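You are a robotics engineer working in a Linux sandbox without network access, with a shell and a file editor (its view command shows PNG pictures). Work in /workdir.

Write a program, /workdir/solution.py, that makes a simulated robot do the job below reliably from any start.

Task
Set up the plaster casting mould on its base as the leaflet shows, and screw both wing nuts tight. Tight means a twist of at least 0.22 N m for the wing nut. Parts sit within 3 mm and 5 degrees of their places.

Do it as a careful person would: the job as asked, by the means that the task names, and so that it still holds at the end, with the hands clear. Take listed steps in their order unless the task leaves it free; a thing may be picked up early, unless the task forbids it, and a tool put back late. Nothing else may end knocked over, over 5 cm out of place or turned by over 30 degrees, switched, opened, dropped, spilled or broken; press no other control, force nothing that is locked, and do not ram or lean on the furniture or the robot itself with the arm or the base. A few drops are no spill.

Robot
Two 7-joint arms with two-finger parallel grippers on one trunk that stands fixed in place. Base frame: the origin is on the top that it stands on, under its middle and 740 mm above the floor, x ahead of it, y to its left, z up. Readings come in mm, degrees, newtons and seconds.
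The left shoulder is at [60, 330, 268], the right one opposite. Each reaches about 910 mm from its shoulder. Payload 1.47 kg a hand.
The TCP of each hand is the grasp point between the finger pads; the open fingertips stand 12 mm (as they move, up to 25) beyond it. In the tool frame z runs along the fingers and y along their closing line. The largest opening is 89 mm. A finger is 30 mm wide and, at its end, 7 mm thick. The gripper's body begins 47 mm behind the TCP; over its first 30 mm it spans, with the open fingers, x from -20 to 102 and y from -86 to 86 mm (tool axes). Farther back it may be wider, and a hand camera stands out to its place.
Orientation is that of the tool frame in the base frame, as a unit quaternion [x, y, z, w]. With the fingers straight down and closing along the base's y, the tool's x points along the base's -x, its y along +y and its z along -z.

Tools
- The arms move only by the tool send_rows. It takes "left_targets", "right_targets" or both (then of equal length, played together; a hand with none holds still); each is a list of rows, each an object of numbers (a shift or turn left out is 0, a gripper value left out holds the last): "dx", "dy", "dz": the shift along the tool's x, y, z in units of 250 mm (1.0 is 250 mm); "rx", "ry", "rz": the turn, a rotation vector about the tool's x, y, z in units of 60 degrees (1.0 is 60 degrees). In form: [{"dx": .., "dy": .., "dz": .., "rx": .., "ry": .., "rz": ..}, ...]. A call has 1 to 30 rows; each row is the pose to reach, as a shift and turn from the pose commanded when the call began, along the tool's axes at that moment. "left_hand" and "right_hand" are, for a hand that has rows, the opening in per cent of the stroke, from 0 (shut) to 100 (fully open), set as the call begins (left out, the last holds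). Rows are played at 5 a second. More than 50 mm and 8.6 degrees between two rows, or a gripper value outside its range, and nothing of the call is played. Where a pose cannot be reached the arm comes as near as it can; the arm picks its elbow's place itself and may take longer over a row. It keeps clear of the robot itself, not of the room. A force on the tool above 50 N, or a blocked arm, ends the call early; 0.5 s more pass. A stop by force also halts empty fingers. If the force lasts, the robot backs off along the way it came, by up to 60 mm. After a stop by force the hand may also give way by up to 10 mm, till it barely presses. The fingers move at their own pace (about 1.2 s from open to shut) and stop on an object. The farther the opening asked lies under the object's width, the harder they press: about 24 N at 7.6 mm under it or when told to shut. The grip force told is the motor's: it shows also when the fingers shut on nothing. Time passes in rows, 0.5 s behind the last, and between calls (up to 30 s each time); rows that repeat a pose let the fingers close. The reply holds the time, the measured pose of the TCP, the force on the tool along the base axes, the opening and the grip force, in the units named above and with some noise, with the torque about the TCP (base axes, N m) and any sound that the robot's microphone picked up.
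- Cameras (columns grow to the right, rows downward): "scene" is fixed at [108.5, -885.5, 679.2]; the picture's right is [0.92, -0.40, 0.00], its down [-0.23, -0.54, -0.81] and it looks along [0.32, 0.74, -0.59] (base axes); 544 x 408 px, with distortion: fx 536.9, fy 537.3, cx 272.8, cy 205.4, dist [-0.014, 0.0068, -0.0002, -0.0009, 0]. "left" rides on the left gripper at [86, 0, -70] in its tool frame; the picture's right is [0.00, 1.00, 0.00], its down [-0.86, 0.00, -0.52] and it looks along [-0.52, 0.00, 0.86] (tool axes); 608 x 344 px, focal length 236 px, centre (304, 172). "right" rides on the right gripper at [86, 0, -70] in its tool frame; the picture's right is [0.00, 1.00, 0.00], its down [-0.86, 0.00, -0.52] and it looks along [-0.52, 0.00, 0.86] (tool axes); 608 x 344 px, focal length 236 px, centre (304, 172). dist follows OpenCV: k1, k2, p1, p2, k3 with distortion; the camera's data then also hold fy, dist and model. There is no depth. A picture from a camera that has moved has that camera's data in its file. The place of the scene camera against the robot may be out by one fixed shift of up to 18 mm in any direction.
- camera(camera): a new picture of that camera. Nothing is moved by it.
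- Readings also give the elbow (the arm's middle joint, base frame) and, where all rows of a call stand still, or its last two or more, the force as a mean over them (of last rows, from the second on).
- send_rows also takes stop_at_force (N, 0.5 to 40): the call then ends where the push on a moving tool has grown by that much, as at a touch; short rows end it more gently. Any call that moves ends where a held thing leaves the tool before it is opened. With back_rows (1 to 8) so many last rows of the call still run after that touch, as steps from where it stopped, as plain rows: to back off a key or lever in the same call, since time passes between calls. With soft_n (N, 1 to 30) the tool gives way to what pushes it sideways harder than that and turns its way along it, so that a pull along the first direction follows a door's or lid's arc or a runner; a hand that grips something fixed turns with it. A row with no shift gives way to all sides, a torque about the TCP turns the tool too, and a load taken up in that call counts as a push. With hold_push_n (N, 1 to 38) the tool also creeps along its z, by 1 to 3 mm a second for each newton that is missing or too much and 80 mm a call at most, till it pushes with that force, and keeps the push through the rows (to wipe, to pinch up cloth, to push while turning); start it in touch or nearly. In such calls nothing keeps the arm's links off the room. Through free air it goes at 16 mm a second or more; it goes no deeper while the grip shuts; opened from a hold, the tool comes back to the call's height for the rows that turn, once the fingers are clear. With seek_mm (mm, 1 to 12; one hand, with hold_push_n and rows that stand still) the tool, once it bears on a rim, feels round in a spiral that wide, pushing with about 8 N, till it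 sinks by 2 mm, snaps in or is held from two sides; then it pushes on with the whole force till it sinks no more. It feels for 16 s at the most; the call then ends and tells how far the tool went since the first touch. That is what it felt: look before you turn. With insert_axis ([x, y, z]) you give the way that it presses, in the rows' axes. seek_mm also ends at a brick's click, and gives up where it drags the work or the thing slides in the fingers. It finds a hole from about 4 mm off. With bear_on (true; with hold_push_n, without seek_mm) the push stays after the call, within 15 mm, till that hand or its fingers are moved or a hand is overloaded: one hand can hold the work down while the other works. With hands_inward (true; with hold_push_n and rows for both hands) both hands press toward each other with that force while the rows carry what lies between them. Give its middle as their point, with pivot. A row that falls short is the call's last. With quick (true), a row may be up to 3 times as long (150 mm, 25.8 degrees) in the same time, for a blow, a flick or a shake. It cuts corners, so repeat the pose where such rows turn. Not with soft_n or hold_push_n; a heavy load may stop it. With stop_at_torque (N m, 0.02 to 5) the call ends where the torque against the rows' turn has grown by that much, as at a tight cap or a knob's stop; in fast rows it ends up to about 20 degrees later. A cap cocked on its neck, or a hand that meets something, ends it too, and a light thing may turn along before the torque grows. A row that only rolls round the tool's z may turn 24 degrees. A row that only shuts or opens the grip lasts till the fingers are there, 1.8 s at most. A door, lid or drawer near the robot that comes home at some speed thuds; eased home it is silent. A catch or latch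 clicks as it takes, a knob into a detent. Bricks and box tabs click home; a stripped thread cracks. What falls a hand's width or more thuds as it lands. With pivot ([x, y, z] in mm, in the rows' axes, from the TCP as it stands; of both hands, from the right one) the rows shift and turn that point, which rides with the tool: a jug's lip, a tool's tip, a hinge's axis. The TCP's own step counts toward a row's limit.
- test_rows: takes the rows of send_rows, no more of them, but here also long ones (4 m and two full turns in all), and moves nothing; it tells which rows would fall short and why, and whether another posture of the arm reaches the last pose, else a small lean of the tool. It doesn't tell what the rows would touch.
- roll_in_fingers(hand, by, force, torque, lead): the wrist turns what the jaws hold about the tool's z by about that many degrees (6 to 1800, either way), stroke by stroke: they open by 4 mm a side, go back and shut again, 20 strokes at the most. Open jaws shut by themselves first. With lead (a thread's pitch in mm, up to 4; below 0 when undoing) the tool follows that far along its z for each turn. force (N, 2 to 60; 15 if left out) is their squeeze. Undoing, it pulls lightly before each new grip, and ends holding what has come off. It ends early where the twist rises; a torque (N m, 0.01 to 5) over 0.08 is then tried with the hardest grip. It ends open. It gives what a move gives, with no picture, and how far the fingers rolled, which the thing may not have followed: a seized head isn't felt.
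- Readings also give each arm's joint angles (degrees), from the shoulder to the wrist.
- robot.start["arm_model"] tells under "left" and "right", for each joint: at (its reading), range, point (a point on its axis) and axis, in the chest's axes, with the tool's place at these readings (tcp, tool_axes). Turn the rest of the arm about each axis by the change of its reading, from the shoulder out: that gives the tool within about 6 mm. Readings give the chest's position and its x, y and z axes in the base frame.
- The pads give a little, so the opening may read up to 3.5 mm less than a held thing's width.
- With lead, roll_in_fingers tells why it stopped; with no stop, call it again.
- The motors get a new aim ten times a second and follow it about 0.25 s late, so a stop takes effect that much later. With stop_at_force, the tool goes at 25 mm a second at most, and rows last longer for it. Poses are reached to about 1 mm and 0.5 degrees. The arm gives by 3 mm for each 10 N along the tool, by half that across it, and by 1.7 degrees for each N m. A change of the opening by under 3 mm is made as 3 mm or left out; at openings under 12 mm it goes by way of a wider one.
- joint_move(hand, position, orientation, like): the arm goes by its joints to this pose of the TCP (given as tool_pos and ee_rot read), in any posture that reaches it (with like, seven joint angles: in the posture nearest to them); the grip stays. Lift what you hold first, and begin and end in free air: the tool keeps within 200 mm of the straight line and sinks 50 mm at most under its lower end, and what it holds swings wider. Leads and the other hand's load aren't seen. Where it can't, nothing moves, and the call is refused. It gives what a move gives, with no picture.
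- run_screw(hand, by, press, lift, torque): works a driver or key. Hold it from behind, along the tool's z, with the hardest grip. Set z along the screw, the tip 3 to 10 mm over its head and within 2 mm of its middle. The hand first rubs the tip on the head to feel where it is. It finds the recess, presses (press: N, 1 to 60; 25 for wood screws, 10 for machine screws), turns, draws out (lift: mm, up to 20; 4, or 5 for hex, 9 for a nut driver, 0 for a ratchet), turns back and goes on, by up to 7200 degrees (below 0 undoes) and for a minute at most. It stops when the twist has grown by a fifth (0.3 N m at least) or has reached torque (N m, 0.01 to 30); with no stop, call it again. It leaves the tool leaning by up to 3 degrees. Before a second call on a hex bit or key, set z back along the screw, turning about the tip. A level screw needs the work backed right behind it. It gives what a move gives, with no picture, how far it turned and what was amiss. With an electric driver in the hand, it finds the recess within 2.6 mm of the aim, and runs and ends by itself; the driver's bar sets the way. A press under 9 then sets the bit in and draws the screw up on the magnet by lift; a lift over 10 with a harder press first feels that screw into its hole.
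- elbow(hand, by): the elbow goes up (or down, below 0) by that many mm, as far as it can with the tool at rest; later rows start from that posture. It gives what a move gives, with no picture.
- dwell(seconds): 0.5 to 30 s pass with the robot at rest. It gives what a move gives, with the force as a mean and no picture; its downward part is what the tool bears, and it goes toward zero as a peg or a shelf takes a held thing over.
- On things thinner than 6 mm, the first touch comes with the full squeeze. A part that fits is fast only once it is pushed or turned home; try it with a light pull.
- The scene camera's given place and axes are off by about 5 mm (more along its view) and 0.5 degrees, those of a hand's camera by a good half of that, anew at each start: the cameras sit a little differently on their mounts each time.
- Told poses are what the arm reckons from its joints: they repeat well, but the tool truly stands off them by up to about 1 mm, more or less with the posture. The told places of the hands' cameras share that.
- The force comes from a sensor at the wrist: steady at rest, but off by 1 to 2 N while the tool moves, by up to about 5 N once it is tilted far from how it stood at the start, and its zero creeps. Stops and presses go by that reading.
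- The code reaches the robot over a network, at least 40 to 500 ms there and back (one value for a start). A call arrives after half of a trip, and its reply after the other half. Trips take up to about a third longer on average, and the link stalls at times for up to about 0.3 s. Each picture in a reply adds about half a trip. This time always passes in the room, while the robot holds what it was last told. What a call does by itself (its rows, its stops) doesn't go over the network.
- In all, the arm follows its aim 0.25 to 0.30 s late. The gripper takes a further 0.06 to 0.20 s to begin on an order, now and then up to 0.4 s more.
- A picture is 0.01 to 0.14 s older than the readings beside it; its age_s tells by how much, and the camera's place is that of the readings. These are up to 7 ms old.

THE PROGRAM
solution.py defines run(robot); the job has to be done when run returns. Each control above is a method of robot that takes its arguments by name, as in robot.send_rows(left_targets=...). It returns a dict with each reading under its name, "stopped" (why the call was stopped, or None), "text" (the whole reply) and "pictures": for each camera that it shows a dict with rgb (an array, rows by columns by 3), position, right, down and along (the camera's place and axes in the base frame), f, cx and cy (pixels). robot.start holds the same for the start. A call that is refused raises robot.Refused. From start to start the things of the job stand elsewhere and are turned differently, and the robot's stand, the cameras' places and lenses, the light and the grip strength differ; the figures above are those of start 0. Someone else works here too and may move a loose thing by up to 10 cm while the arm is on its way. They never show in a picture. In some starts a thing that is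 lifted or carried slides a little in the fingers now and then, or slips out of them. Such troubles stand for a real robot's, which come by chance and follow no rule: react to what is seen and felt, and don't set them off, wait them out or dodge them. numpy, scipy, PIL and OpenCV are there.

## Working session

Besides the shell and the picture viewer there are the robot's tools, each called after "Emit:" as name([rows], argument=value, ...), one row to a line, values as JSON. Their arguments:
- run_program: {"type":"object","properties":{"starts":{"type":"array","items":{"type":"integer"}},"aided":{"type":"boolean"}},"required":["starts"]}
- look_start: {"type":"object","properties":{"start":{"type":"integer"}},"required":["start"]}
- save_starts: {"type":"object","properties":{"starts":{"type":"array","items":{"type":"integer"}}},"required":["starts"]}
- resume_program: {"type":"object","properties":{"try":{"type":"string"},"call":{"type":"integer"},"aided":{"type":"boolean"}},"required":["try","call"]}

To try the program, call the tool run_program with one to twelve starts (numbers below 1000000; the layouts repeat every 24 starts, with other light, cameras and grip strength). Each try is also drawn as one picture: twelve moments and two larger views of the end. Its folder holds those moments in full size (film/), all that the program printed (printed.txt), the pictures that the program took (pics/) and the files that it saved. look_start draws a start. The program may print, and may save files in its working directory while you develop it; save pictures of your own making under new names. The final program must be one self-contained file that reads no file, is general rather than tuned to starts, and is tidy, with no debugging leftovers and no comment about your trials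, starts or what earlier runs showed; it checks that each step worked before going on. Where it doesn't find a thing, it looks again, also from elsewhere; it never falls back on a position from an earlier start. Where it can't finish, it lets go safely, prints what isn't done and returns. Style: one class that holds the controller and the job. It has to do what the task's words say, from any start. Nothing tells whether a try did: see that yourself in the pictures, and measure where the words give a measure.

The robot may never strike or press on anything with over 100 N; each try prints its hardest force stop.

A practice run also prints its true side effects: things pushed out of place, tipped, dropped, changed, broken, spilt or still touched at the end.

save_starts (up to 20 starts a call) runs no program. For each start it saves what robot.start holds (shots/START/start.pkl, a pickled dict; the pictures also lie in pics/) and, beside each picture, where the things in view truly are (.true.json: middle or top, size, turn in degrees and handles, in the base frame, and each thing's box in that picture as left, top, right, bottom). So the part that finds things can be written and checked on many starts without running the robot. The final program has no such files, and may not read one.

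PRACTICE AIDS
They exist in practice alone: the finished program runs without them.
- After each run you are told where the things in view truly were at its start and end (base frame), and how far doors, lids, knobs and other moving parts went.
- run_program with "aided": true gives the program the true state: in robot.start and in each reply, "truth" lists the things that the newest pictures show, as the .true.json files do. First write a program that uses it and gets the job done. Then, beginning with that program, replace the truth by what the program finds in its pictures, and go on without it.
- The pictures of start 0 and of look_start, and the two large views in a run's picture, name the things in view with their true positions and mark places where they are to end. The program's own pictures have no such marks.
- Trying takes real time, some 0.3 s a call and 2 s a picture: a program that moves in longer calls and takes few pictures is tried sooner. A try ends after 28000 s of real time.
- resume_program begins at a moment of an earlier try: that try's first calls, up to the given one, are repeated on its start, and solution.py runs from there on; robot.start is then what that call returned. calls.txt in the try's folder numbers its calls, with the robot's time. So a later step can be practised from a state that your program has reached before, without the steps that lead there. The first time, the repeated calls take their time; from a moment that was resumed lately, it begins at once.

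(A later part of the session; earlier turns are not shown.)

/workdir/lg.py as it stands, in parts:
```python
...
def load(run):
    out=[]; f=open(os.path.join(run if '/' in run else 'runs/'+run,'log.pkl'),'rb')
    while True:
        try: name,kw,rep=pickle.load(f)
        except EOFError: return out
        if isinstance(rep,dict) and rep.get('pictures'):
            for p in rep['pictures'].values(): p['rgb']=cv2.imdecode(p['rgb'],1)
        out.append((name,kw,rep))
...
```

Emit:
run_program(starts=[240,241,242,243,244,245,246,247,248,249,250,251], aided=false)

```text
start 240: the program ran to its end; ended at 1136 s after 576 calls; force stops 0; side effects: none; picture: runs/045_start240/film.png
truly, at the start (base frame, mm): mould base middle [244.0, -127.0, 44.0], turned -79.0 degrees; pink bead mould middle [373.0, 98.0, 10.0], turned 2.0 degrees; blue dentil mould middle [120.0, 146.0, 10.0], turned -155.0 degrees; long board middle [417.0, -115.0, 31.0], turned -90.0 degrees; long board middle [457.0, -115.0, 31.0], turned -90.0 degrees; long board middle [497.0, -115.0, 31.0], turned -90.0 degrees; end board middle [280.0, -304.0, 28.0], turned 0.0 degrees; clamp block middle [469.0, -309.0, 27.0], turned -38.0 degrees; end board middle [280.0, -346.0, 28.0], turned 0.0 degrees; clamp block middle [443.0, -389.0, 27.0], turned -8.0 degrees; wing nut middle [448.0, 172.0, 8.0], turned 73.0 degrees; wing nut middle [522.0, 135.0, 8.0], turned 73.0 degrees; mould leaflet middle [623.0, -126.0, 133.0], turned -90.0 degrees
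truly, at the end (base frame, mm): mould base middle [244.0, -128.0, 44.0], turned -79.0 degrees; pink bead mould middle [216.0, -133.0, 28.0], turned -79.0 degrees; blue dentil mould middle [273.0, -122.0, 28.0], turned 101.0 degrees; long board middle [302.0, -117.0, 38.0], turned -79.0 degrees; long board middle [188.0, -139.0, 38.0], turned -79.0 degrees; long board middle [245.0, -128.0, 38.0], turned -79.0 degrees; end board middle [259.0, -196.0, 40.0], turned 11.0 degrees; clamp block middle [227.0, -32.0, 45.0], turned -78.0 degrees; end board middle [232.0, -58.0, 40.0], turned 11.0 degrees; clamp block middle [264.0, -222.0, 45.0], turned 101.0 degrees; wing nut middle [266.0, -238.0, 82.0], turned -64.0 degrees; wing nut middle [223.0, -18.0, 82.0], turned 179.0 degrees; dimmer knob middle [320.0, 344.0, 7.0], turned -90.0 degrees; dimmer knob middle [260.0, 344.0, 7.0], turned -90.0 degrees; dimmer knob middle [320.0, 290.0, 7.0], turned -90.0 degrees; dimmer knob middle [260.0, 290.0, 7.0], turned -90.0 degrees
Setback: the wing nut slipped out of the fingers
A wing nut is tight, at 0.31 N m.
A wing nut is tight, at 0.30 N m.
The mould is set up and both wing nuts are tight.

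start 241: the program ran to its end; ended at 2534 s after 923 calls; force stops 0; side effects: cast dog1 on the floor; picture: runs/045_start241/film.png
truly, at the start (base frame, mm): mould base middle [209.0, -118.0, 44.0], turned 14.0 degrees; pink bead mould middle [404.0, 217.0, 10.0], turned -93.0 degrees; blue dentil mould middle [116.0, 83.0, 10.0], turned -173.0 degrees; long board middle [417.0, -115.0, 31.0], turned -90.0 degrees; long board middle [457.0, -115.0, 31.0], turned -90.0 degrees; long board middle [497.0, -115.0, 31.0], turned -90.0 degrees; end board middle [280.0, -304.0, 28.0], turned 0.0 degrees; clamp block middle [345.0, -404.0, 27.0], turned 148.0 degrees; end board middle [280.0, -346.0, 28.0], turned 0.0 degrees; clamp block middle [519.0, -378.0, 27.0], turned -121.0 degrees; wing nut middle [445.0, 72.0, 8.0], turned -58.0 degrees; wing nut middle [387.0, 34.0, 8.0], turned 163.0 degrees; mould leaflet middle [624.0, -115.0, 133.0], turned -90.0 degrees
truly, at the end (base frame, mm): mould base middle [208.0, -117.0, 44.0], turned 14.0 degrees; pink bead mould middle [201.0, -89.0, 28.0], turned -166.0 degrees; blue dentil mould middle [215.0, -145.0, 28.0], turned 14.0 degrees; long board middle [209.0, -117.0, 38.0], turned 14.0 degrees; long board middle [195.0, -60.0, 38.0], turned -166.0 degrees; long board middle [222.0, -173.0, 38.0], turned -166.0 degrees; end board middle [139.0, -133.0, 40.0], turned 104.0 degrees; clamp block middle [345.0, -404.0, 27.0], turned 148.0 degrees; end board middle [277.0, -99.0, 40.0], turned 104.0 degrees; clamp block middle [600.0, -595.0, -728.0], turned -3.0 degrees; wing nut middle [445.0, 72.0, 8.0], turned -58.0 degrees; wing nut middle [387.0, 34.0, 8.0], turned 163.0 degrees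; dimmer knob middle [320.0, 344.0, 7.0], turned -90.0 degrees; dimmer knob middle [320.0, 290.0, 7.0], turned -90.0 degrees; dimmer knob middle [260.0, 290.0, 7.0], turned -90.0 degrees; switch leaflet middle [624.0, 540.0, 133.0], turned -90.0 degrees
Setback: the clamp slipped out of the fingers
Setback: the clamp is not to be seen
Setback: the clamp is not to be seen
Setback: the clamp is not to be seen
Setback: the clamp is not to be seen
Setback: the clamp is not to be seen
Setback: the clamp is not to be seen
Setback: the clamp is not to be seen
Setback: the clamp is not to be seen
Setback: the clamp is not to be seen
Setback: the clamp is not to be seen
Setback: the clamp is not to be seen
Setback: the clamp is not to be seen
Setback: the clamp is not to be seen
Setback: the clamp is not to be seen
Setback: the clamp is not to be seen
Setback: the clamp is not to be seen
Setback: the clamp is not to be seen
Setback: the clamp is not to be seen
Setback: the clamp is not to be seen
Not set or not tight: clamp, clamp, wing nut, wing nut

start 242: the program ran to its end; ended at 1134 s after 517 calls; force stops 0; side effects: none; picture: runs/045_start242/film.png
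truly, at the start (base frame, mm): mould base middle [239.0, -112.0, 44.0], turned -88.0 degrees; pink bead mould middle [234.0, 81.0, 10.0], turned -7.0 degrees; blue dentil mould middle [376.0, 188.0, 10.0], turned -27.0 degrees; long board middle [417.0, -115.0, 31.0], turned -90.0 degrees; long board middle [457.0, -115.0, 31.0], turned -90.0 degrees; long board middle [497.0, -115.0, 31.0], turned -90.0 degrees; end board middle [280.0, -304.0, 28.0], turned 0.0 degrees; clamp block middle [407.0, -257.0, 27.0], turned 99.0 degrees; end board middle [280.0, -346.0, 28.0], turned 0.0 degrees; clamp block middle [409.0, -348.0, 27.0], turned -13.0 degrees; wing nut middle [397.0, 90.0, 8.0], turned -115.0 degrees; wing nut middle [480.0, 38.0, 8.0], turned -23.0 degrees; mould leaflet middle [626.0, -124.0, 133.0], turned -90.0 degrees; dimmer knob middle [320.0, 290.0, 7.0], turned -90.0 degrees
truly, at the end (base frame, mm): mould base middle [238.0, -113.0, 44.0], turned -89.0 degrees; pink bead mould middle [209.0, -114.0, 28.0], turned 91.0 degrees; blue dentil mould middle [267.0, -112.0, 28.0], turned 91.0 degrees; long board middle [296.0, -111.0, 38.0], turned -89.0 degrees; long board middle [180.0, -114.0, 38.0], turned 91.0 degrees; long board middle [238.0, -113.0, 38.0], turned -89.0 degrees; end board middle [240.0, -183.0, 40.0], turned 1.0 degrees; clamp block middle [239.0, -209.0, 45.0], turned 92.0 degrees; end board middle [237.0, -42.0, 40.0], turned 1.0 degrees; clamp block middle [235.0, -16.0, 45.0], turned -89.0 degrees; wing nut middle [236.0, -1.0, 82.0], turned 109.0 degrees; wing nut middle [240.0, -225.0, 82.0], turned 106.0 degrees; grid frame middle [363.0, 544.0, 4.0], turned -90.0 degrees; cover plate middle [447.0, 537.0, 10.0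], turned -90.0 degrees; switch leaflet middle [624.0, 540.0, 133.0], turned -90.0 degrees
A wing nut is tight, at 0.33 N m.
A wing nut is tight, at 0.31 N m.
The mould is set up and both wing nuts are tight.

start 243: the program ran to its end; ended at 1039 s after 531 calls; force stops 0; side effects: none; picture: runs/045_start243/film.png
truly, at the start (base frame, mm): mould base middle [257.0, -120.0, 44.0], turned -175.0 degrees; pink bead mould middle [176.0, 112.0, 10.0], turned 169.0 degrees; blue dentil mould middle [191.0, 204.0, 10.0], turned 175.0 degrees; long board middle [417.0, -115.0, 31.0], turned -90.0 degrees; long board middle [457.0, -115.0, 31.0], turned -90.0 degrees; long board middle [497.0, -115.0, 31.0], turned -90.0 degrees; end board middle [280.0, -304.0, 28.0], turned 0.0 degrees; clamp block middle [222.0, -261.0, 27.0], turned -18.0 degrees; end board middle [280.0, -346.0, 28.0], turned 0.0 degrees; clamp block middle [398.0, -347.0, 27.0], turned 78.0 degrees; wing nut middle [428.0, 54.0, 8.0], turned -83.0 degrees; wing nut middle [430.0, 189.0, 8.0], turned 146.0 degrees; mould leaflet middle [624.0, -115.0, 133.0], turned -90.0 degrees
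truly, at the end (base frame, mm): mould base middle [257.0, -121.0, 44.0], turned -175.0 degrees; pink bead mould middle [255.0, -92.0, 28.0], turned -175.0 degrees; blue dentil mould middle [259.0, -150.0, 28.0], turned -175.0 degrees; long board middle [262.0, -178.0, 38.0], turned -175.0 degrees; long board middle [253.0, -62.0, 38.0], turned -176.0 degrees; long board middle [257.0, -120.0, 38.0], turned 5.0 degrees; end board middle [187.0, -126.0, 40.0], turned 95.0 degrees; clamp block middle [353.0, -113.0, 45.0], turned -176.0 degrees; end board middle [328.0, -114.0, 40.0], turned 95.0 degrees; clamp block middle [160.0, -128.0, 45.0], turned 4.0 degrees; wing nut middle [368.0, -112.0, 82.0], turned 144.0 degrees; wing nut middle [145.0, -130.0, 82.0], turned 144.0 degrees; dimmer knob middle [320.0, 344.0, 7.0], turned -90.0 degrees; dimmer knob middle [260.0, 344.0, 7.0], turned -90.0 degrees; dimmer knob middle [320.0, 290.0, 7.0], turned -90.0 degrees; dimmer knob middle [260.0, 290.0, 7.0], turned -90.0 degrees
A wing nut is tight, at 0.36 N m.
A wing nut is tight, at 0.37 N m.
The mould is set up and both wing nuts are tight.

start 244: the program ran to its end; ended at 1036 s after 517 calls; force stops 0; side effects: none; picture: runs/045_start244/film.png
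truly, at the start (base frame, mm): mould base middle [209.0, -146.0, 44.0], turned -14.0 degrees; pink bead mould middle [283.0, 46.0, 10.0], turned -23.0 degrees; blue dentil mould middle [168.0, 244.0, 10.0], turned -173.0 degrees; long board middle [417.0, -115.0, 31.0], turned -90.0 degrees; long board middle [457.0, -115.0, 31.0], turned -90.0 degrees; long board middle [497.0, -115.0, 31.0], turned -90.0 degrees; end board middle [280.0, -304.0, 28.0], turned 0.0 degrees; clamp block middle [424.0, -310.0, 27.0], turned -22.0 degrees; end board middle [280.0, -346.0, 28.0], turned 0.0 degrees; clamp block middle [484.0, -392.0, 27.0], turned 145.0 degrees; wing nut middle [473.0, 22.0, 8.0], turned -83.0 degrees; wing nut middle [425.0, 144.0, 8.0], turned -178.0 degrees; mould leaflet middle [624.0, -115.0, 133.0], turned -90.0 degrees
truly, at the end (base frame, mm): mould base middle [209.0, -146.0, 44.0], turned -15.0 degrees; pink bead mould middle [202.0, -174.0, 28.0], turned -15.0 degrees; blue dentil mould middle [216.0, -117.0, 28.0], turned 165.0 degrees; long board middle [223.0, -89.0, 38.0], turned -15.0 degrees; long board middle [194.0, -202.0, 38.0], turned -15.0 degrees; long board middle [209.0, -145.0, 38.0], turned -15.0 degrees; end board middle [277.0, -164.0, 40.0], turned 75.0 degrees; clamp block middle [115.0, -121.0, 45.0], turned -14.0 degrees; end board middle [140.0, -127.0, 40.0], turned 75.0 degrees; clamp block middle [302.0, -171.0, 45.0], turned 164.0 degrees; wing nut middle [317.0, -174.0, 82.0], turned -55.0 degrees; wing nut middle [100.0, -118.0, 82.0], turned -55.0 degrees; dimmer knob middle [320.0, 290.0, 7.0], turned -90.0 degrees; dimmer knob middle [260.0, 290.0, 7.0], turned -90.0 degrees; switch leaflet middle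 [624.0, 540.0, 133.0], turned -90.0 degrees
A wing nut is tight, at 0.35 N m.
A wing nut is tight, at 0.30 N m.
The mould is set up and both wing nuts are tight.

start 245: the program ran to its end; ended at 1428 s after 621 calls; force stops 0; side effects: none; picture: runs/045_start245/film.png
truly, at the start (base frame, mm): mould base middle [235.0, -200.0, 44.0], turned -88.0 degrees; pink bead mould middle [363.0, -12.0, 10.0], turned -6.0 degrees; blue dentil mould middle [129.0, 84.0, 10.0], turned 176.0 degrees; long board middle [417.0, -215.0, 31.0], turned -90.0 degrees; long board middle [457.0, -215.0, 31.0], turned -90.0 degrees; long board middle [497.0, -215.0, 31.0], turned -90.0 degrees; end board middle [280.0, -404.0, 28.0], turned 0.0 degrees; clamp block middle [390.0, -363.0, 27.0], turned 96.0 degrees; end board middle [280.0, -446.0, 28.0], turned 0.0 degrees; clamp block middle [461.0, -434.0, 27.0], turned 93.0 degrees; wing nut middle [489.0, -59.0, 8.0], turned 47.0 degrees; wing nut middle [372.0, -112.0, 8.0], turned -156.0 degrees; mould leaflet middle [627.0, -222.0, 133.0], turned -90.0 degrees; dimmer knob middle [320.0, 190.0, 7.0], turned -90.0 degrees
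truly, at the end (base frame, mm): mould base middle [235.0, -201.0, 44.0], turned -88.0 degrees; pink bead mould middle [206.0, -201.0, 28.0], turned 92.0 degrees; blue dentil mould middle [264.0, -199.0, 28.0], turned -88.0 degrees; long board middle [235.0, -200.0, 38.0], turned 92.0 degrees; long board middle [177.0, -202.0, 38.0], turned -88.0 degrees; long board middle [293.0, -198.0, 38.0], turned 92.0 degrees; end board middle [237.0, -271.0, 40.0], turned 2.0 degrees; clamp block middle [232.0, -104.0, 45.0], turned -88.0 degrees; end board middle [232.0, -129.0, 40.0], turned 2.0 degrees; clamp block middle [239.0, -297.0, 45.0], turned 92.0 degrees; wing nut middle [238.0, -313.0, 82.0], turned -73.0 degrees; wing nut middle [231.0, -89.0, 82.0], turned -73.0 degrees; grid frame middle [363.0, 444.0, 4.0], turned -90.0 degrees; dimmer knob middle [260.0, 244.0, 7.0], turned -90.0 degrees; switch leaflet middle [624.0, 440.0, 133.0], turned -90.0 degrees; dimmer module middle [359.0, 652.0, 22.0], turned -90.0 degrees
A wing nut is tight, at 0.35 N m.
A wing nut is tight, at 0.34 N m.
The mould is set up and both wing nuts are tight.

start 246: the program ran to its end; ended at 1195 s after 548 calls; force stops 0; side effects: none; picture: runs/045_start246/film.png
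truly, at the start (base frame, mm): mould base middle [224.0, -51.0, 44.0], turned -22.0 degrees; pink bead mould middle [307.0, 238.0, 10.0], turned -2.0 degrees; blue dentil mould middle [175.0, 136.0, 10.0], turned -13.0 degrees; long board middle [417.0, -115.0, 31.0], turned -90.0 degrees; long board middle [457.0, -115.0, 31.0], turned -90.0 degrees; long board middle [497.0, -115.0, 31.0], turned -90.0 degrees; end board middle [280.0, -304.0, 28.0], turned 0.0 degrees; clamp block middle [445.0, -314.0, 27.0], turned 48.0 degrees; end board middle [280.0, -346.0, 28.0], turned 0.0 degrees; clamp block middle [192.0, -254.0, 27.0], turned 23.0 degrees; wing nut middle [473.0, 96.0, 8.0], turned -147.0 degrees; wing nut middle [344.0, -223.0, 8.0], turned 169.0 degrees; mould leaflet middle [621.0, -95.0, 133.0], turned -90.0 degrees
truly, at the end (base frame, mm): mould base middle [225.0, -57.0, 44.0], turned -20.0 degrees; pink bead mould middle [215.0, -84.0, 28.0], turned 160.0 degrees; blue dentil mould middle [235.0, -30.0, 28.0], turned 160.0 degrees; long board middle [225.0, -57.0, 38.0], turned -20.0 degrees; long board middle [204.0, -111.0, 38.0], turned -20.0 degrees; long board middle [245.0, -2.0, 38.0], turned -20.0 degrees; end board middle [291.0, -81.0, 40.0], turned 70.0 degrees; clamp block middle [316.0, -91.0, 45.0], turned 159.0 degrees; end board middle [159.0, -32.0, 40.0], turned 70.0 degrees; clamp block middle [135.0, -24.0, 45.0], turned -20.0 degrees; wing nut middle [120.0, -19.0, 82.0], turned 85.0 degrees; wing nut middle [330.0, -96.0, 82.0], turned 57.0 degrees; grid frame middle [363.0, 544.0, 4.0], turned -90.0 degrees; cover plate middle [447.0, 537.0, 10.0], turned -90.0 degrees; switch leaflet middle [624.0, 540.0, 133.0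], turned -90.0 degrees
A wing nut is tight, at 0.32 N m.
A wing nut is tight, at 0.35 N m.
The mould is set up and both wing nuts are tight.

start 247: the program ran to its end; ended at 1059 s after 565 calls; force stops 0; side effects: none; picture: runs/045_start247/film.png
truly, at the start (base frame, mm): mould base middle [237.0, -166.0, 44.0], turned -87.0 degrees; pink bead mould middle [228.0, 21.0, 10.0], turned -3.0 degrees; blue dentil mould middle [179.0, 141.0, 10.0], turned -80.0 degrees; long board middle [417.0, -165.0, 31.0], turned -90.0 degrees; long board middle [457.0, -165.0, 31.0], turned -90.0 degrees; long board middle [497.0, -165.0, 31.0], turned -90.0 degrees; end board middle [280.0, -354.0, 28.0], turned 0.0 degrees; clamp block middle [423.0, -338.0, 27.0], turned 114.0 degrees; end board middle [280.0, -396.0, 28.0], turned 0.0 degrees; clamp block middle [478.0, -443.0, 27.0], turned 57.0 degrees; wing nut middle [370.0, -45.0, 8.0], turned -124.0 degrees; wing nut middle [383.0, 119.0, 8.0], turned 153.0 degrees; mould leaflet middle [618.0, -155.0, 133.0], turned -91.0 degrees
truly, at the end (base frame, mm): mould base middle [235.0, -162.0, 44.0], turned -87.0 degrees; pink bead mould middle [207.0, -163.0, 28.0], turned -87.0 degrees; blue dentil mould middle [264.0, -161.0, 28.0], turned 93.0 degrees; long board middle [235.0, -162.0, 38.0], turned 93.0 degrees; long board middle [293.0, -159.0, 38.0], turned 93.0 degrees; long board middle [178.0, -165.0, 38.0], turned 93.0 degrees; end board middle [233.0, -91.0, 40.0], turned 3.0 degrees; clamp block middle [232.0, -66.0, 45.0], turned -87.0 degrees; end board middle [239.0, -232.0, 40.0], turned 3.0 degrees; clamp block middle [240.0, -257.0, 45.0], turned 93.0 degrees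; wing nut middle [241.0, -274.0, 82.0], turned -132.0 degrees; wing nut middle [230.0, -51.0, 82.0], turned -128.0 degrees; dimmer knob middle [320.0, 294.0, 7.0], turned -90.0 degrees; grid frame middle [363.0, 494.0, 4.0], turned -90.0 degrees; cover plate middle [447.0, 487.0, 10.0], turned -90.0 degrees; dimmer knob middle [260.0, 240.0, 7.0], turned -90.0 degrees
Setback: the wing nut can't be brought to its place
A wing nut is tight, at 0.39 N m.
A wing nut is tight, at 0.41 N m.
The mould is set up and both wing nuts are tight.

start 248: the program ran to its end; ended at 1163 s after 555 calls; force stops 0; side effects: none; picture: runs/045_start248/film.png
truly, at the start (base frame, mm): mould base middle [273.0, -283.0, 44.0], turned -91.0 degrees; pink bead mould middle [469.0, -55.0, 10.0], turned 107.0 degrees; blue dentil mould middle [224.0, -21.0, 10.0], turned -25.0 degrees; long board middle [417.0, -265.0, 31.0], turned -90.0 degrees; long board middle [457.0, -265.0, 31.0], turned -90.0 degrees; long board middle [497.0, -265.0, 31.0], turned -90.0 degrees; end board middle [280.0, -454.0, 28.0], turned 0.0 degrees; clamp block middle [265.0, -554.0, 27.0], turned -23.0 degrees; end board middle [280.0, -496.0, 28.0], turned 0.0 degrees; clamp block middle [481.0, -499.0, 27.0], turned -140.0 degrees; wing nut middle [298.0, 70.0, 8.0], turned -43.0 degrees; wing nut middle [357.0, 63.0, 8.0], turned -129.0 degrees; dimmer knob middle [320.0, 140.0, 7.0], turned -90.0 degrees; dimmer knob middle [260.0, 140.0, 7.0], turned -90.0 degrees; mould leaflet middle [624.0, -265.0, 133.0], turned -90.0 degrees; dimmer knob middle [320.0, 194.0, 7.0], turned -90.0 degrees
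truly, at the end (base frame, mm): mould base middle [273.0, -286.0, 44.0], turned -92.0 degrees; pink bead mould middle [245.0, -285.0, 28.0], turned -92.0 degrees; blue dentil mould middle [303.0, -287.0, 28.0], turned 88.0 degrees; long board middle [274.0, -285.0, 38.0], turned 88.0 degrees; long board middle [332.0, -287.0, 38.0], turned 88.0 degrees; long board middle [216.0, -283.0, 38.0], turned -92.0 degrees; end board middle [271.0, -355.0, 40.0], turned -2.0 degrees; clamp block middle [277.0, -189.0, 45.0], turned -91.0 degrees; end board middle [277.0, -215.0, 40.0], turned -2.0 degrees; clamp block middle [271.0, -382.0, 45.0], turned 89.0 degrees; wing nut middle [269.0, -398.0, 82.0], turned 43.0 degrees; wing nut middle [277.0, -174.0, 82.0], turned 26.0 degrees; grid frame middle [363.0, 394.0, 4.0], turned -90.0 degrees; cover plate middle [447.0, 387.0, 10.0], turned -90.0 degrees; dimmer knob middle [320.0, 194.0, 7.0], turned -90.0 degrees; dimmer knob middle [260.0, 194.0, 7.0], turned -90.0 degrees
A wing nut is tight, at 0.44 N m.
A wing nut is tight, at 0.36 N m.
The mould is set up and both wing nuts are tight.

start 249: the program ran to its end; ended at 1008 s after 527 calls; force stops 0; side effects: none; picture: runs/045_start249/film.png
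truly, at the start (base frame, mm): mould base middle [219.0, -106.0, 44.0], turned 163.0 degrees; pink bead mould middle [249.0, 72.0, 10.0], turned 8.0 degrees; blue dentil mould middle [187.0, 220.0, 10.0], turned 89.0 degrees; long board middle [417.0, -115.0, 31.0], turned -90.0 degrees; long board middle [457.0, -115.0, 31.0], turned -90.0 degrees; long board middle [497.0, -115.0, 31.0], turned -90.0 degrees; end board middle [280.0, -304.0, 28.0], turned 0.0 degrees; clamp block middle [431.0, -298.0, 27.0], turned -32.0 degrees; end board middle [280.0, -346.0, 28.0], turned 0.0 degrees; clamp block middle [412.0, -388.0, 27.0], turned 159.0 degrees; wing nut middle [427.0, 30.0, 8.0], turned 93.0 degrees; wing nut middle [464.0, 143.0, 8.0], turned -134.0 degrees; mould leaflet middle [618.0, -92.0, 133.0], turned -88.0 degrees
truly, at the end (base frame, mm): mould base middle [217.0, -105.0, 44.0], turned 163.0 degrees; pink bead mould middle [208.0, -133.0, 28.0], turned -18.0 degrees; blue dentil mould middle [226.0, -78.0, 28.0], turned 162.0 degrees; long board middle [199.0, -160.0, 38.0], turned -18.0 degrees; long board middle [234.0, -49.0, 38.0], turned 163.0 degrees; long board middle [217.0, -105.0, 38.0], turned -18.0 degrees; end board middle [284.0, -126.0, 40.0], turned 73.0 degrees; clamp block middle [310.0, -134.0, 45.0], turned 163.0 degrees; end board middle [149.0, -83.0, 40.0], turned 73.0 degrees; clamp block middle [125.0, -76.0, 45.0], turned -19.0 degrees; wing nut middle [110.0, -72.0, 82.0], turned -180.0 degrees; wing nut middle [324.0, -139.0, 82.0], turned -122.0 degrees; dimmer knob middle [320.0, 344.0, 7.0], turned -90.0 degrees; dimmer knob middle [260.0, 344.0, 7.0], turned -90.0 degrees; dimmer knob middle [320.0, 290.0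, 7.0], turned -90.0 degrees; dimmer knob middle [260.0, 290.0, 7.0], turned -90.0 degrees
A wing nut is tight, at 0.35 N m.
A wing nut is tight, at 0.35 N m.
The mould is set up and both wing nuts are tight.

start 250: the program ran to its end; ended at 1146 s after 593 calls; force stops 0; side effects: none; picture: runs/045_start250/film.png
truly, at the start (base frame, mm): mould base middle [272.0, -316.0, 44.0], turned -87.0 degrees; pink bead mould middle [360.0, -91.0, 10.0], turned 174.0 degrees; blue dentil mould middle [208.0, -39.0, 10.0], turned -171.0 degrees; long board middle [417.0, -315.0, 31.0], turned -90.0 degrees; long board middle [457.0, -315.0, 31.0], turned -90.0 degrees; long board middle [497.0, -315.0, 31.0], turned -90.0 degrees; end board middle [280.0, -504.0, 28.0], turned 0.0 degrees; clamp block middle [472.0, -588.0, 27.0], turned 24.0 degrees; end board middle [280.0, -546.0, 28.0], turned 0.0 degrees; clamp block middle [417.0, -518.0, 27.0], turned 165.0 degrees; wing nut middle [374.0, 44.0, 8.0], turned 119.0 degrees; wing nut middle [276.0, 38.0, 8.0], turned -122.0 degrees; mould leaflet middle [624.0, -315.0, 133.0], turned -90.0 degrees; dimmer knob middle [320.0, 90.0, 7.0], turned -90.0 degrees; dimmer knob middle [260.0, 90.0, 7.0], turned -90.0 degrees; dimmer knob middle [320.0, 144.0, 7.0], turned -90.0 degrees
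truly, at the end (base frame, mm): mould base middle [274.0, -321.0, 44.0], turned -88.0 degrees; pink bead mould middle [245.0, -322.0, 28.0], turned 92.0 degrees; blue dentil mould middle [303.0, -320.0, 28.0], turned 92.0 degrees; long board middle [332.0, -319.0, 38.0], turned 92.0 degrees; long board middle [216.0, -323.0, 38.0], turned -88.0 degrees; long board middle [274.0, -321.0, 38.0], turned 92.0 degrees; end board middle [271.0, -250.0, 40.0], turned -178.0 degrees; clamp block middle [278.0, -417.0, 45.0], turned 92.0 degrees; end board middle [277.0, -391.0, 40.0], turned -178.0 degrees; clamp block middle [269.0, -226.0, 45.0], turned -88.0 degrees; wing nut middle [269.0, -210.0, 82.0], turned 52.0 degrees; wing nut middle [278.0, -433.0, 82.0], turned -163.0 degrees; grid frame middle [363.0, 344.0, 4.0], turned -90.0 degrees; switch leaflet middle [624.0, 340.0, 133.0], turned -90.0 degrees; dimmer knob middle [320.0, 144.0, 7.0], turned -90.0 degrees; dimmer knob middle [320.0, 90.0, 7.0], turned -90.0 degrees
Setback: the clamp slipped out of the fingers
A wing nut is tight, at 0.40 N m.
A wing nut is tight, at 0.29 N m.
The mould is set up and both wing nuts are tight.

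start 251: the program ran to its end; ended at 1200 s after 599 calls; force stops 0; side effects: none; picture: runs/045_start251/film.png
truly, at the start (base frame, mm): mould base middle [218.0, -80.0, 44.0], turned -10.0 degrees; pink bead mould middle [334.0, 84.0, 10.0], turned -5.0 degrees; blue dentil mould middle [239.0, 193.0, 10.0], turned 142.0 degrees; long board middle [417.0, -115.0, 31.0], turned -90.0 degrees; long board middle [457.0, -115.0, 31.0], turned -90.0 degrees; long board middle [497.0, -115.0, 31.0], turned -90.0 degrees; end board middle [280.0, -304.0, 28.0], turned 0.0 degrees; clamp block middle [422.0, -325.0, 27.0], turned -157.0 degrees; end board middle [280.0, -346.0, 28.0], turned 0.0 degrees; clamp block middle [389.0, -394.0, 27.0], turned 48.0 degrees; wing nut middle [380.0, 185.0, 8.0], turned -90.0 degrees; wing nut middle [458.0, 90.0, 8.0], turned -11.0 degrees; mould leaflet middle [620.0, -95.0, 133.0], turned -90.0 degrees
truly, at the end (base frame, mm): mould base middle [218.0, -79.0, 44.0], turned -11.0 degrees; pink bead mould middle [213.0, -108.0, 28.0], turned 169.0 degrees; blue dentil mould middle [223.0, -50.0, 28.0], turned -11.0 degrees; long board middle [229.0, -22.0, 38.0], turned -11.0 degrees; long board middle [207.0, -136.0, 38.0], turned 169.0 degrees; long board middle [218.0, -79.0, 38.0], turned -11.0 degrees; end board middle [288.0, -91.0, 40.0], turned 80.0 degrees; clamp block middle [313.0, -97.0, 45.0], turned 169.0 degrees; end board middle [148.0, -65.0, 40.0], turned 80.0 degrees; clamp block middle [124.0, -61.0, 45.0], turned -11.0 degrees; wing nut middle [328.0, -100.0, 82.0], turned 126.0 degrees; wing nut middle [108.0, -59.0, 82.0], turned -175.0 degrees; dimmer knob middle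 [320.0, 290.0, 7.0], turned -90.0 degrees; dimmer knob middle [260.0, 290.0, 7.0], turned -90.0 degrees; switch leaflet middle [624.0, 540.0, 133.0], turned -90.0 degrees
Setback: the blue mould slipped out of the fingers
Setback: the long board slipped out of the fingers
A wing nut is tight, at 0.34 N m.
A wing nut is tight, at 0.36 N m.
The mould is set up and both wing nuts are tight.
```

View /workdir/runs/045_start241/film.png

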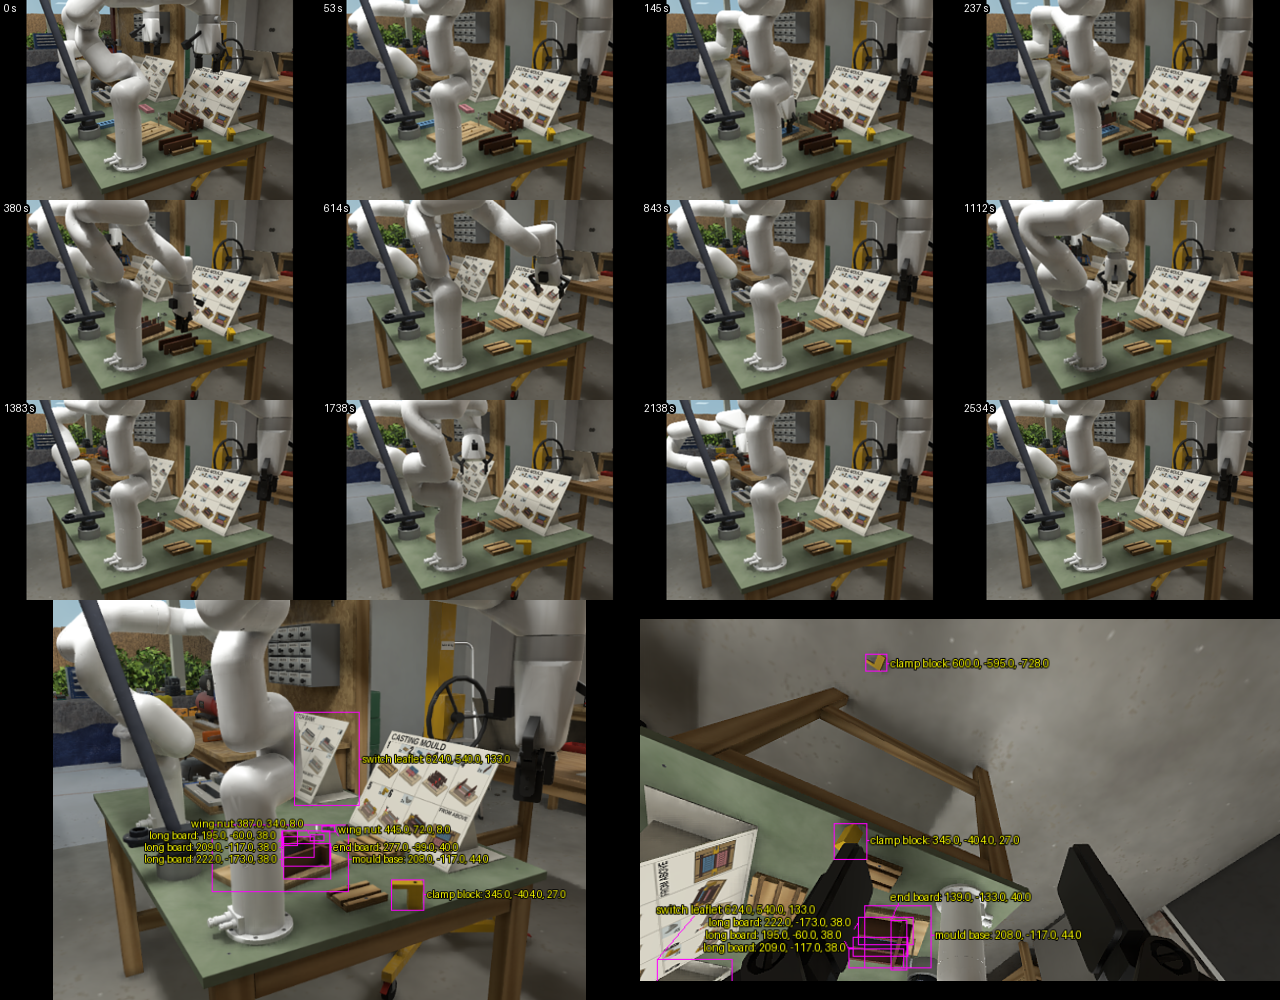

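```bash
cd /workdir; ls runs/045_start241; ls runs/045_start241/pics | head -300 | grep png | tr '\n' ' ' | cut -c1-1800; echo; sed -n 1,5p runs/045_start241/calls.txt | cut -c1-200; grep -n "dwell" runs/045_start241/calls.txt | head
```

```text
calls.txt
film
film.png
pics
printed.txt
solution.py
000_left.png 000_right.png 000_scene.png 004_left.png 006_left.png 009_left.png 013_right.png 015_right.png 018_right.png 021_right.png 024_right.png 028_right.png 034_left.png 038_left.png 041_left.png 048_left.png 051_left.png 060_left.png 063_left.png 066_left.png 073_left.png 079_left.png 082_left.png 090_left.png 093_left.png 100_left.png 106_left.png 108_left.png 116_left.png 119_left.png 125_left.png 130_left.png 133_left.png 140_left.png 143_left.png 154_left.png 159_left.png 162_left.png 169_left.png 172_left.png 183_left.png 189_right.png 192_right.png 199_right.png 201_right.png 210_right.png 215_right.png 217_right.png 224_right.png 227_right.png 235_right.png 241_right.png 243_right.png 252_right.png 254_right.png 256_right.png 258_right.png 260_right.png 265_left.png 267_left.png 269_left.png 272_right.png 274_right.png 276_right.png 279_right.png 289_right.png 291_right.png 293_right.png 295_right.png 298_right.png 300_right.png 302_right.png 304_right.png 307_left.png 310_left.png 312_left.png 315_right.png 317_right.png 319_right.png 322_right.png 328_right.png 330_right.png 332_right.png 334_right.png 336_right.png 339_right.png 341_right.png 343_right.png 346_left.png 348_left.png 350_left.png 354_right.png 356_right.png 358_right.png 360_right.png 362_right.png 364_right.png 366_right.png 368_right.png 370_right.png 373_right.png 375_right.png 377_right.png 379_right.png 383_left.png 385_left.png 387_left.png 390_right.png 392_right.png 394_right.png 396_right.png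 398_right.png 401_right.png 403_right.png 405_right.png 407_right.png 409_right.png 411_right.png 413_right.png 415_right.png 419_left.png 421_left.png 423_left.png 426_right.png 428_right.png 430_right.png 432_right.png 434_right.png 436_right.png 439_right.png 441_right.png 443_right.png 

1 3.8 s joint_move
2 8.2 s joint_move
3 8.6 s camera
4 12.1 s joint_move
5 12.5 s camera
212:212 500.2 s dwell
```

```bash
cd /workdir; grep -n "" runs/045_start241/calls.txt | sed -n 200,216p | cut -c1-120; cat runs/045_start241/printed.txt | head -3; ls runs/045_start241/pics | grep png | sed -n 48,62p | tr '\n' ' '; ls runs/045_start241/film; cat mont.py | head -30
```

```text
200:200 471.1 s camera
201:201 475.1 s send_rows
202:202 476.8 s send_rows
203:203 481.3 s joint_move
204:204 481.7 s test_rows
205:205 482.1 s camera
206:206 488.1 s send_rows
207:207 488.5 s camera
208:208 490.3 s send_rows
209:209 494.0 s send_rows
210:210 495.7 s send_rows
211:211 497.8 s send_rows
212:212 500.2 s dwell
213:213 503.7 s joint_move
214:214 506.0 s send_rows
215:215 506.4 s camera
216:216 509.8 s joint_move
Setback: the clamp slipped out of the fingers
Setback: the clamp is not to be seen
Setback: the clamp is not to be seen
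217_right.png 224_right.png 227_right.png 235_right.png 241_right.png 243_right.png 252_right.png 254_right.png 256_right.png 258_right.png 260_right.png 265_left.png 267_left.png 269_left.png 272_right.png 00_0s.png
01_53s.png
02_145s.png
03_237s.png
04_380s.png
05_614s.png
06_843s.png
07_1112s.png
08_1383s.png
09_1738s.png
10_2138s.png
11_2534s.png
import sys,cv2,numpy as np
def mont(files,out,cols=3,scale=1.0,rot=False):
    ims=[cv2.imread(f) for f in files]
    if rot: ims=[cv2.rotate(i,cv2.ROTATE_180) for i in ims]
    ims=[cv2.resize(i,None,fx=scale,fy=scale,interpolation=cv2.INTER_CUBIC) for i in ims]
    h=max(i.shape[0] for i in ims); w=max(i.shape[1] for i in ims)
    rows=(len(ims)+cols-1)//cols
    M=np.zeros((rows*h,cols*w,3),np.uint8)
    for k,i in enumerate(ims):
        i=i.copy(); cv2.putText(i,files[k][-32:],(4,14),0,0.45,(0,255,255),1)
        M[k//cols*h:k//cols*h+i.shape[0],k%cols*w:k%cols*w+i.shape[1]]=i
    cv2.imwrite(out,M)
if __name__=='__main__':
    mont(sys.argv[4:],sys.argv[1],int(sys.argv[2]),float(sys.argv[3]))
```

```bash
cd /workdir; P=runs/045_start241/pics; python mont.py /tmp/m.png 2 1.0 $P/241_right.png $P/243_right.png $P/252_right.png $P/254_right.png; for n in 241 243 252; do python -c "
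import json;d=json.load(open('$P/${n}_right.json'));print({k:d[k] for k in ('position','along','right')})"; done
```

```text
{'position': [480.3, -441.7, 279.3], 'along': [0.2686, 0.4445, -0.8546], 'right': [-0.8541, 0.52, 0.0019]}
{'position': [480.0, -441.2, 168.5], 'along': [0.2684, 0.4451, -0.8543], 'right': [-0.8543, 0.5198, 0.0024]}
{'position': [544.2, -361.3, 319.7], 'along': [-0.1926, 0.0021, -0.9813], 'right': [0.0009, -1.0, -0.0024]}
```

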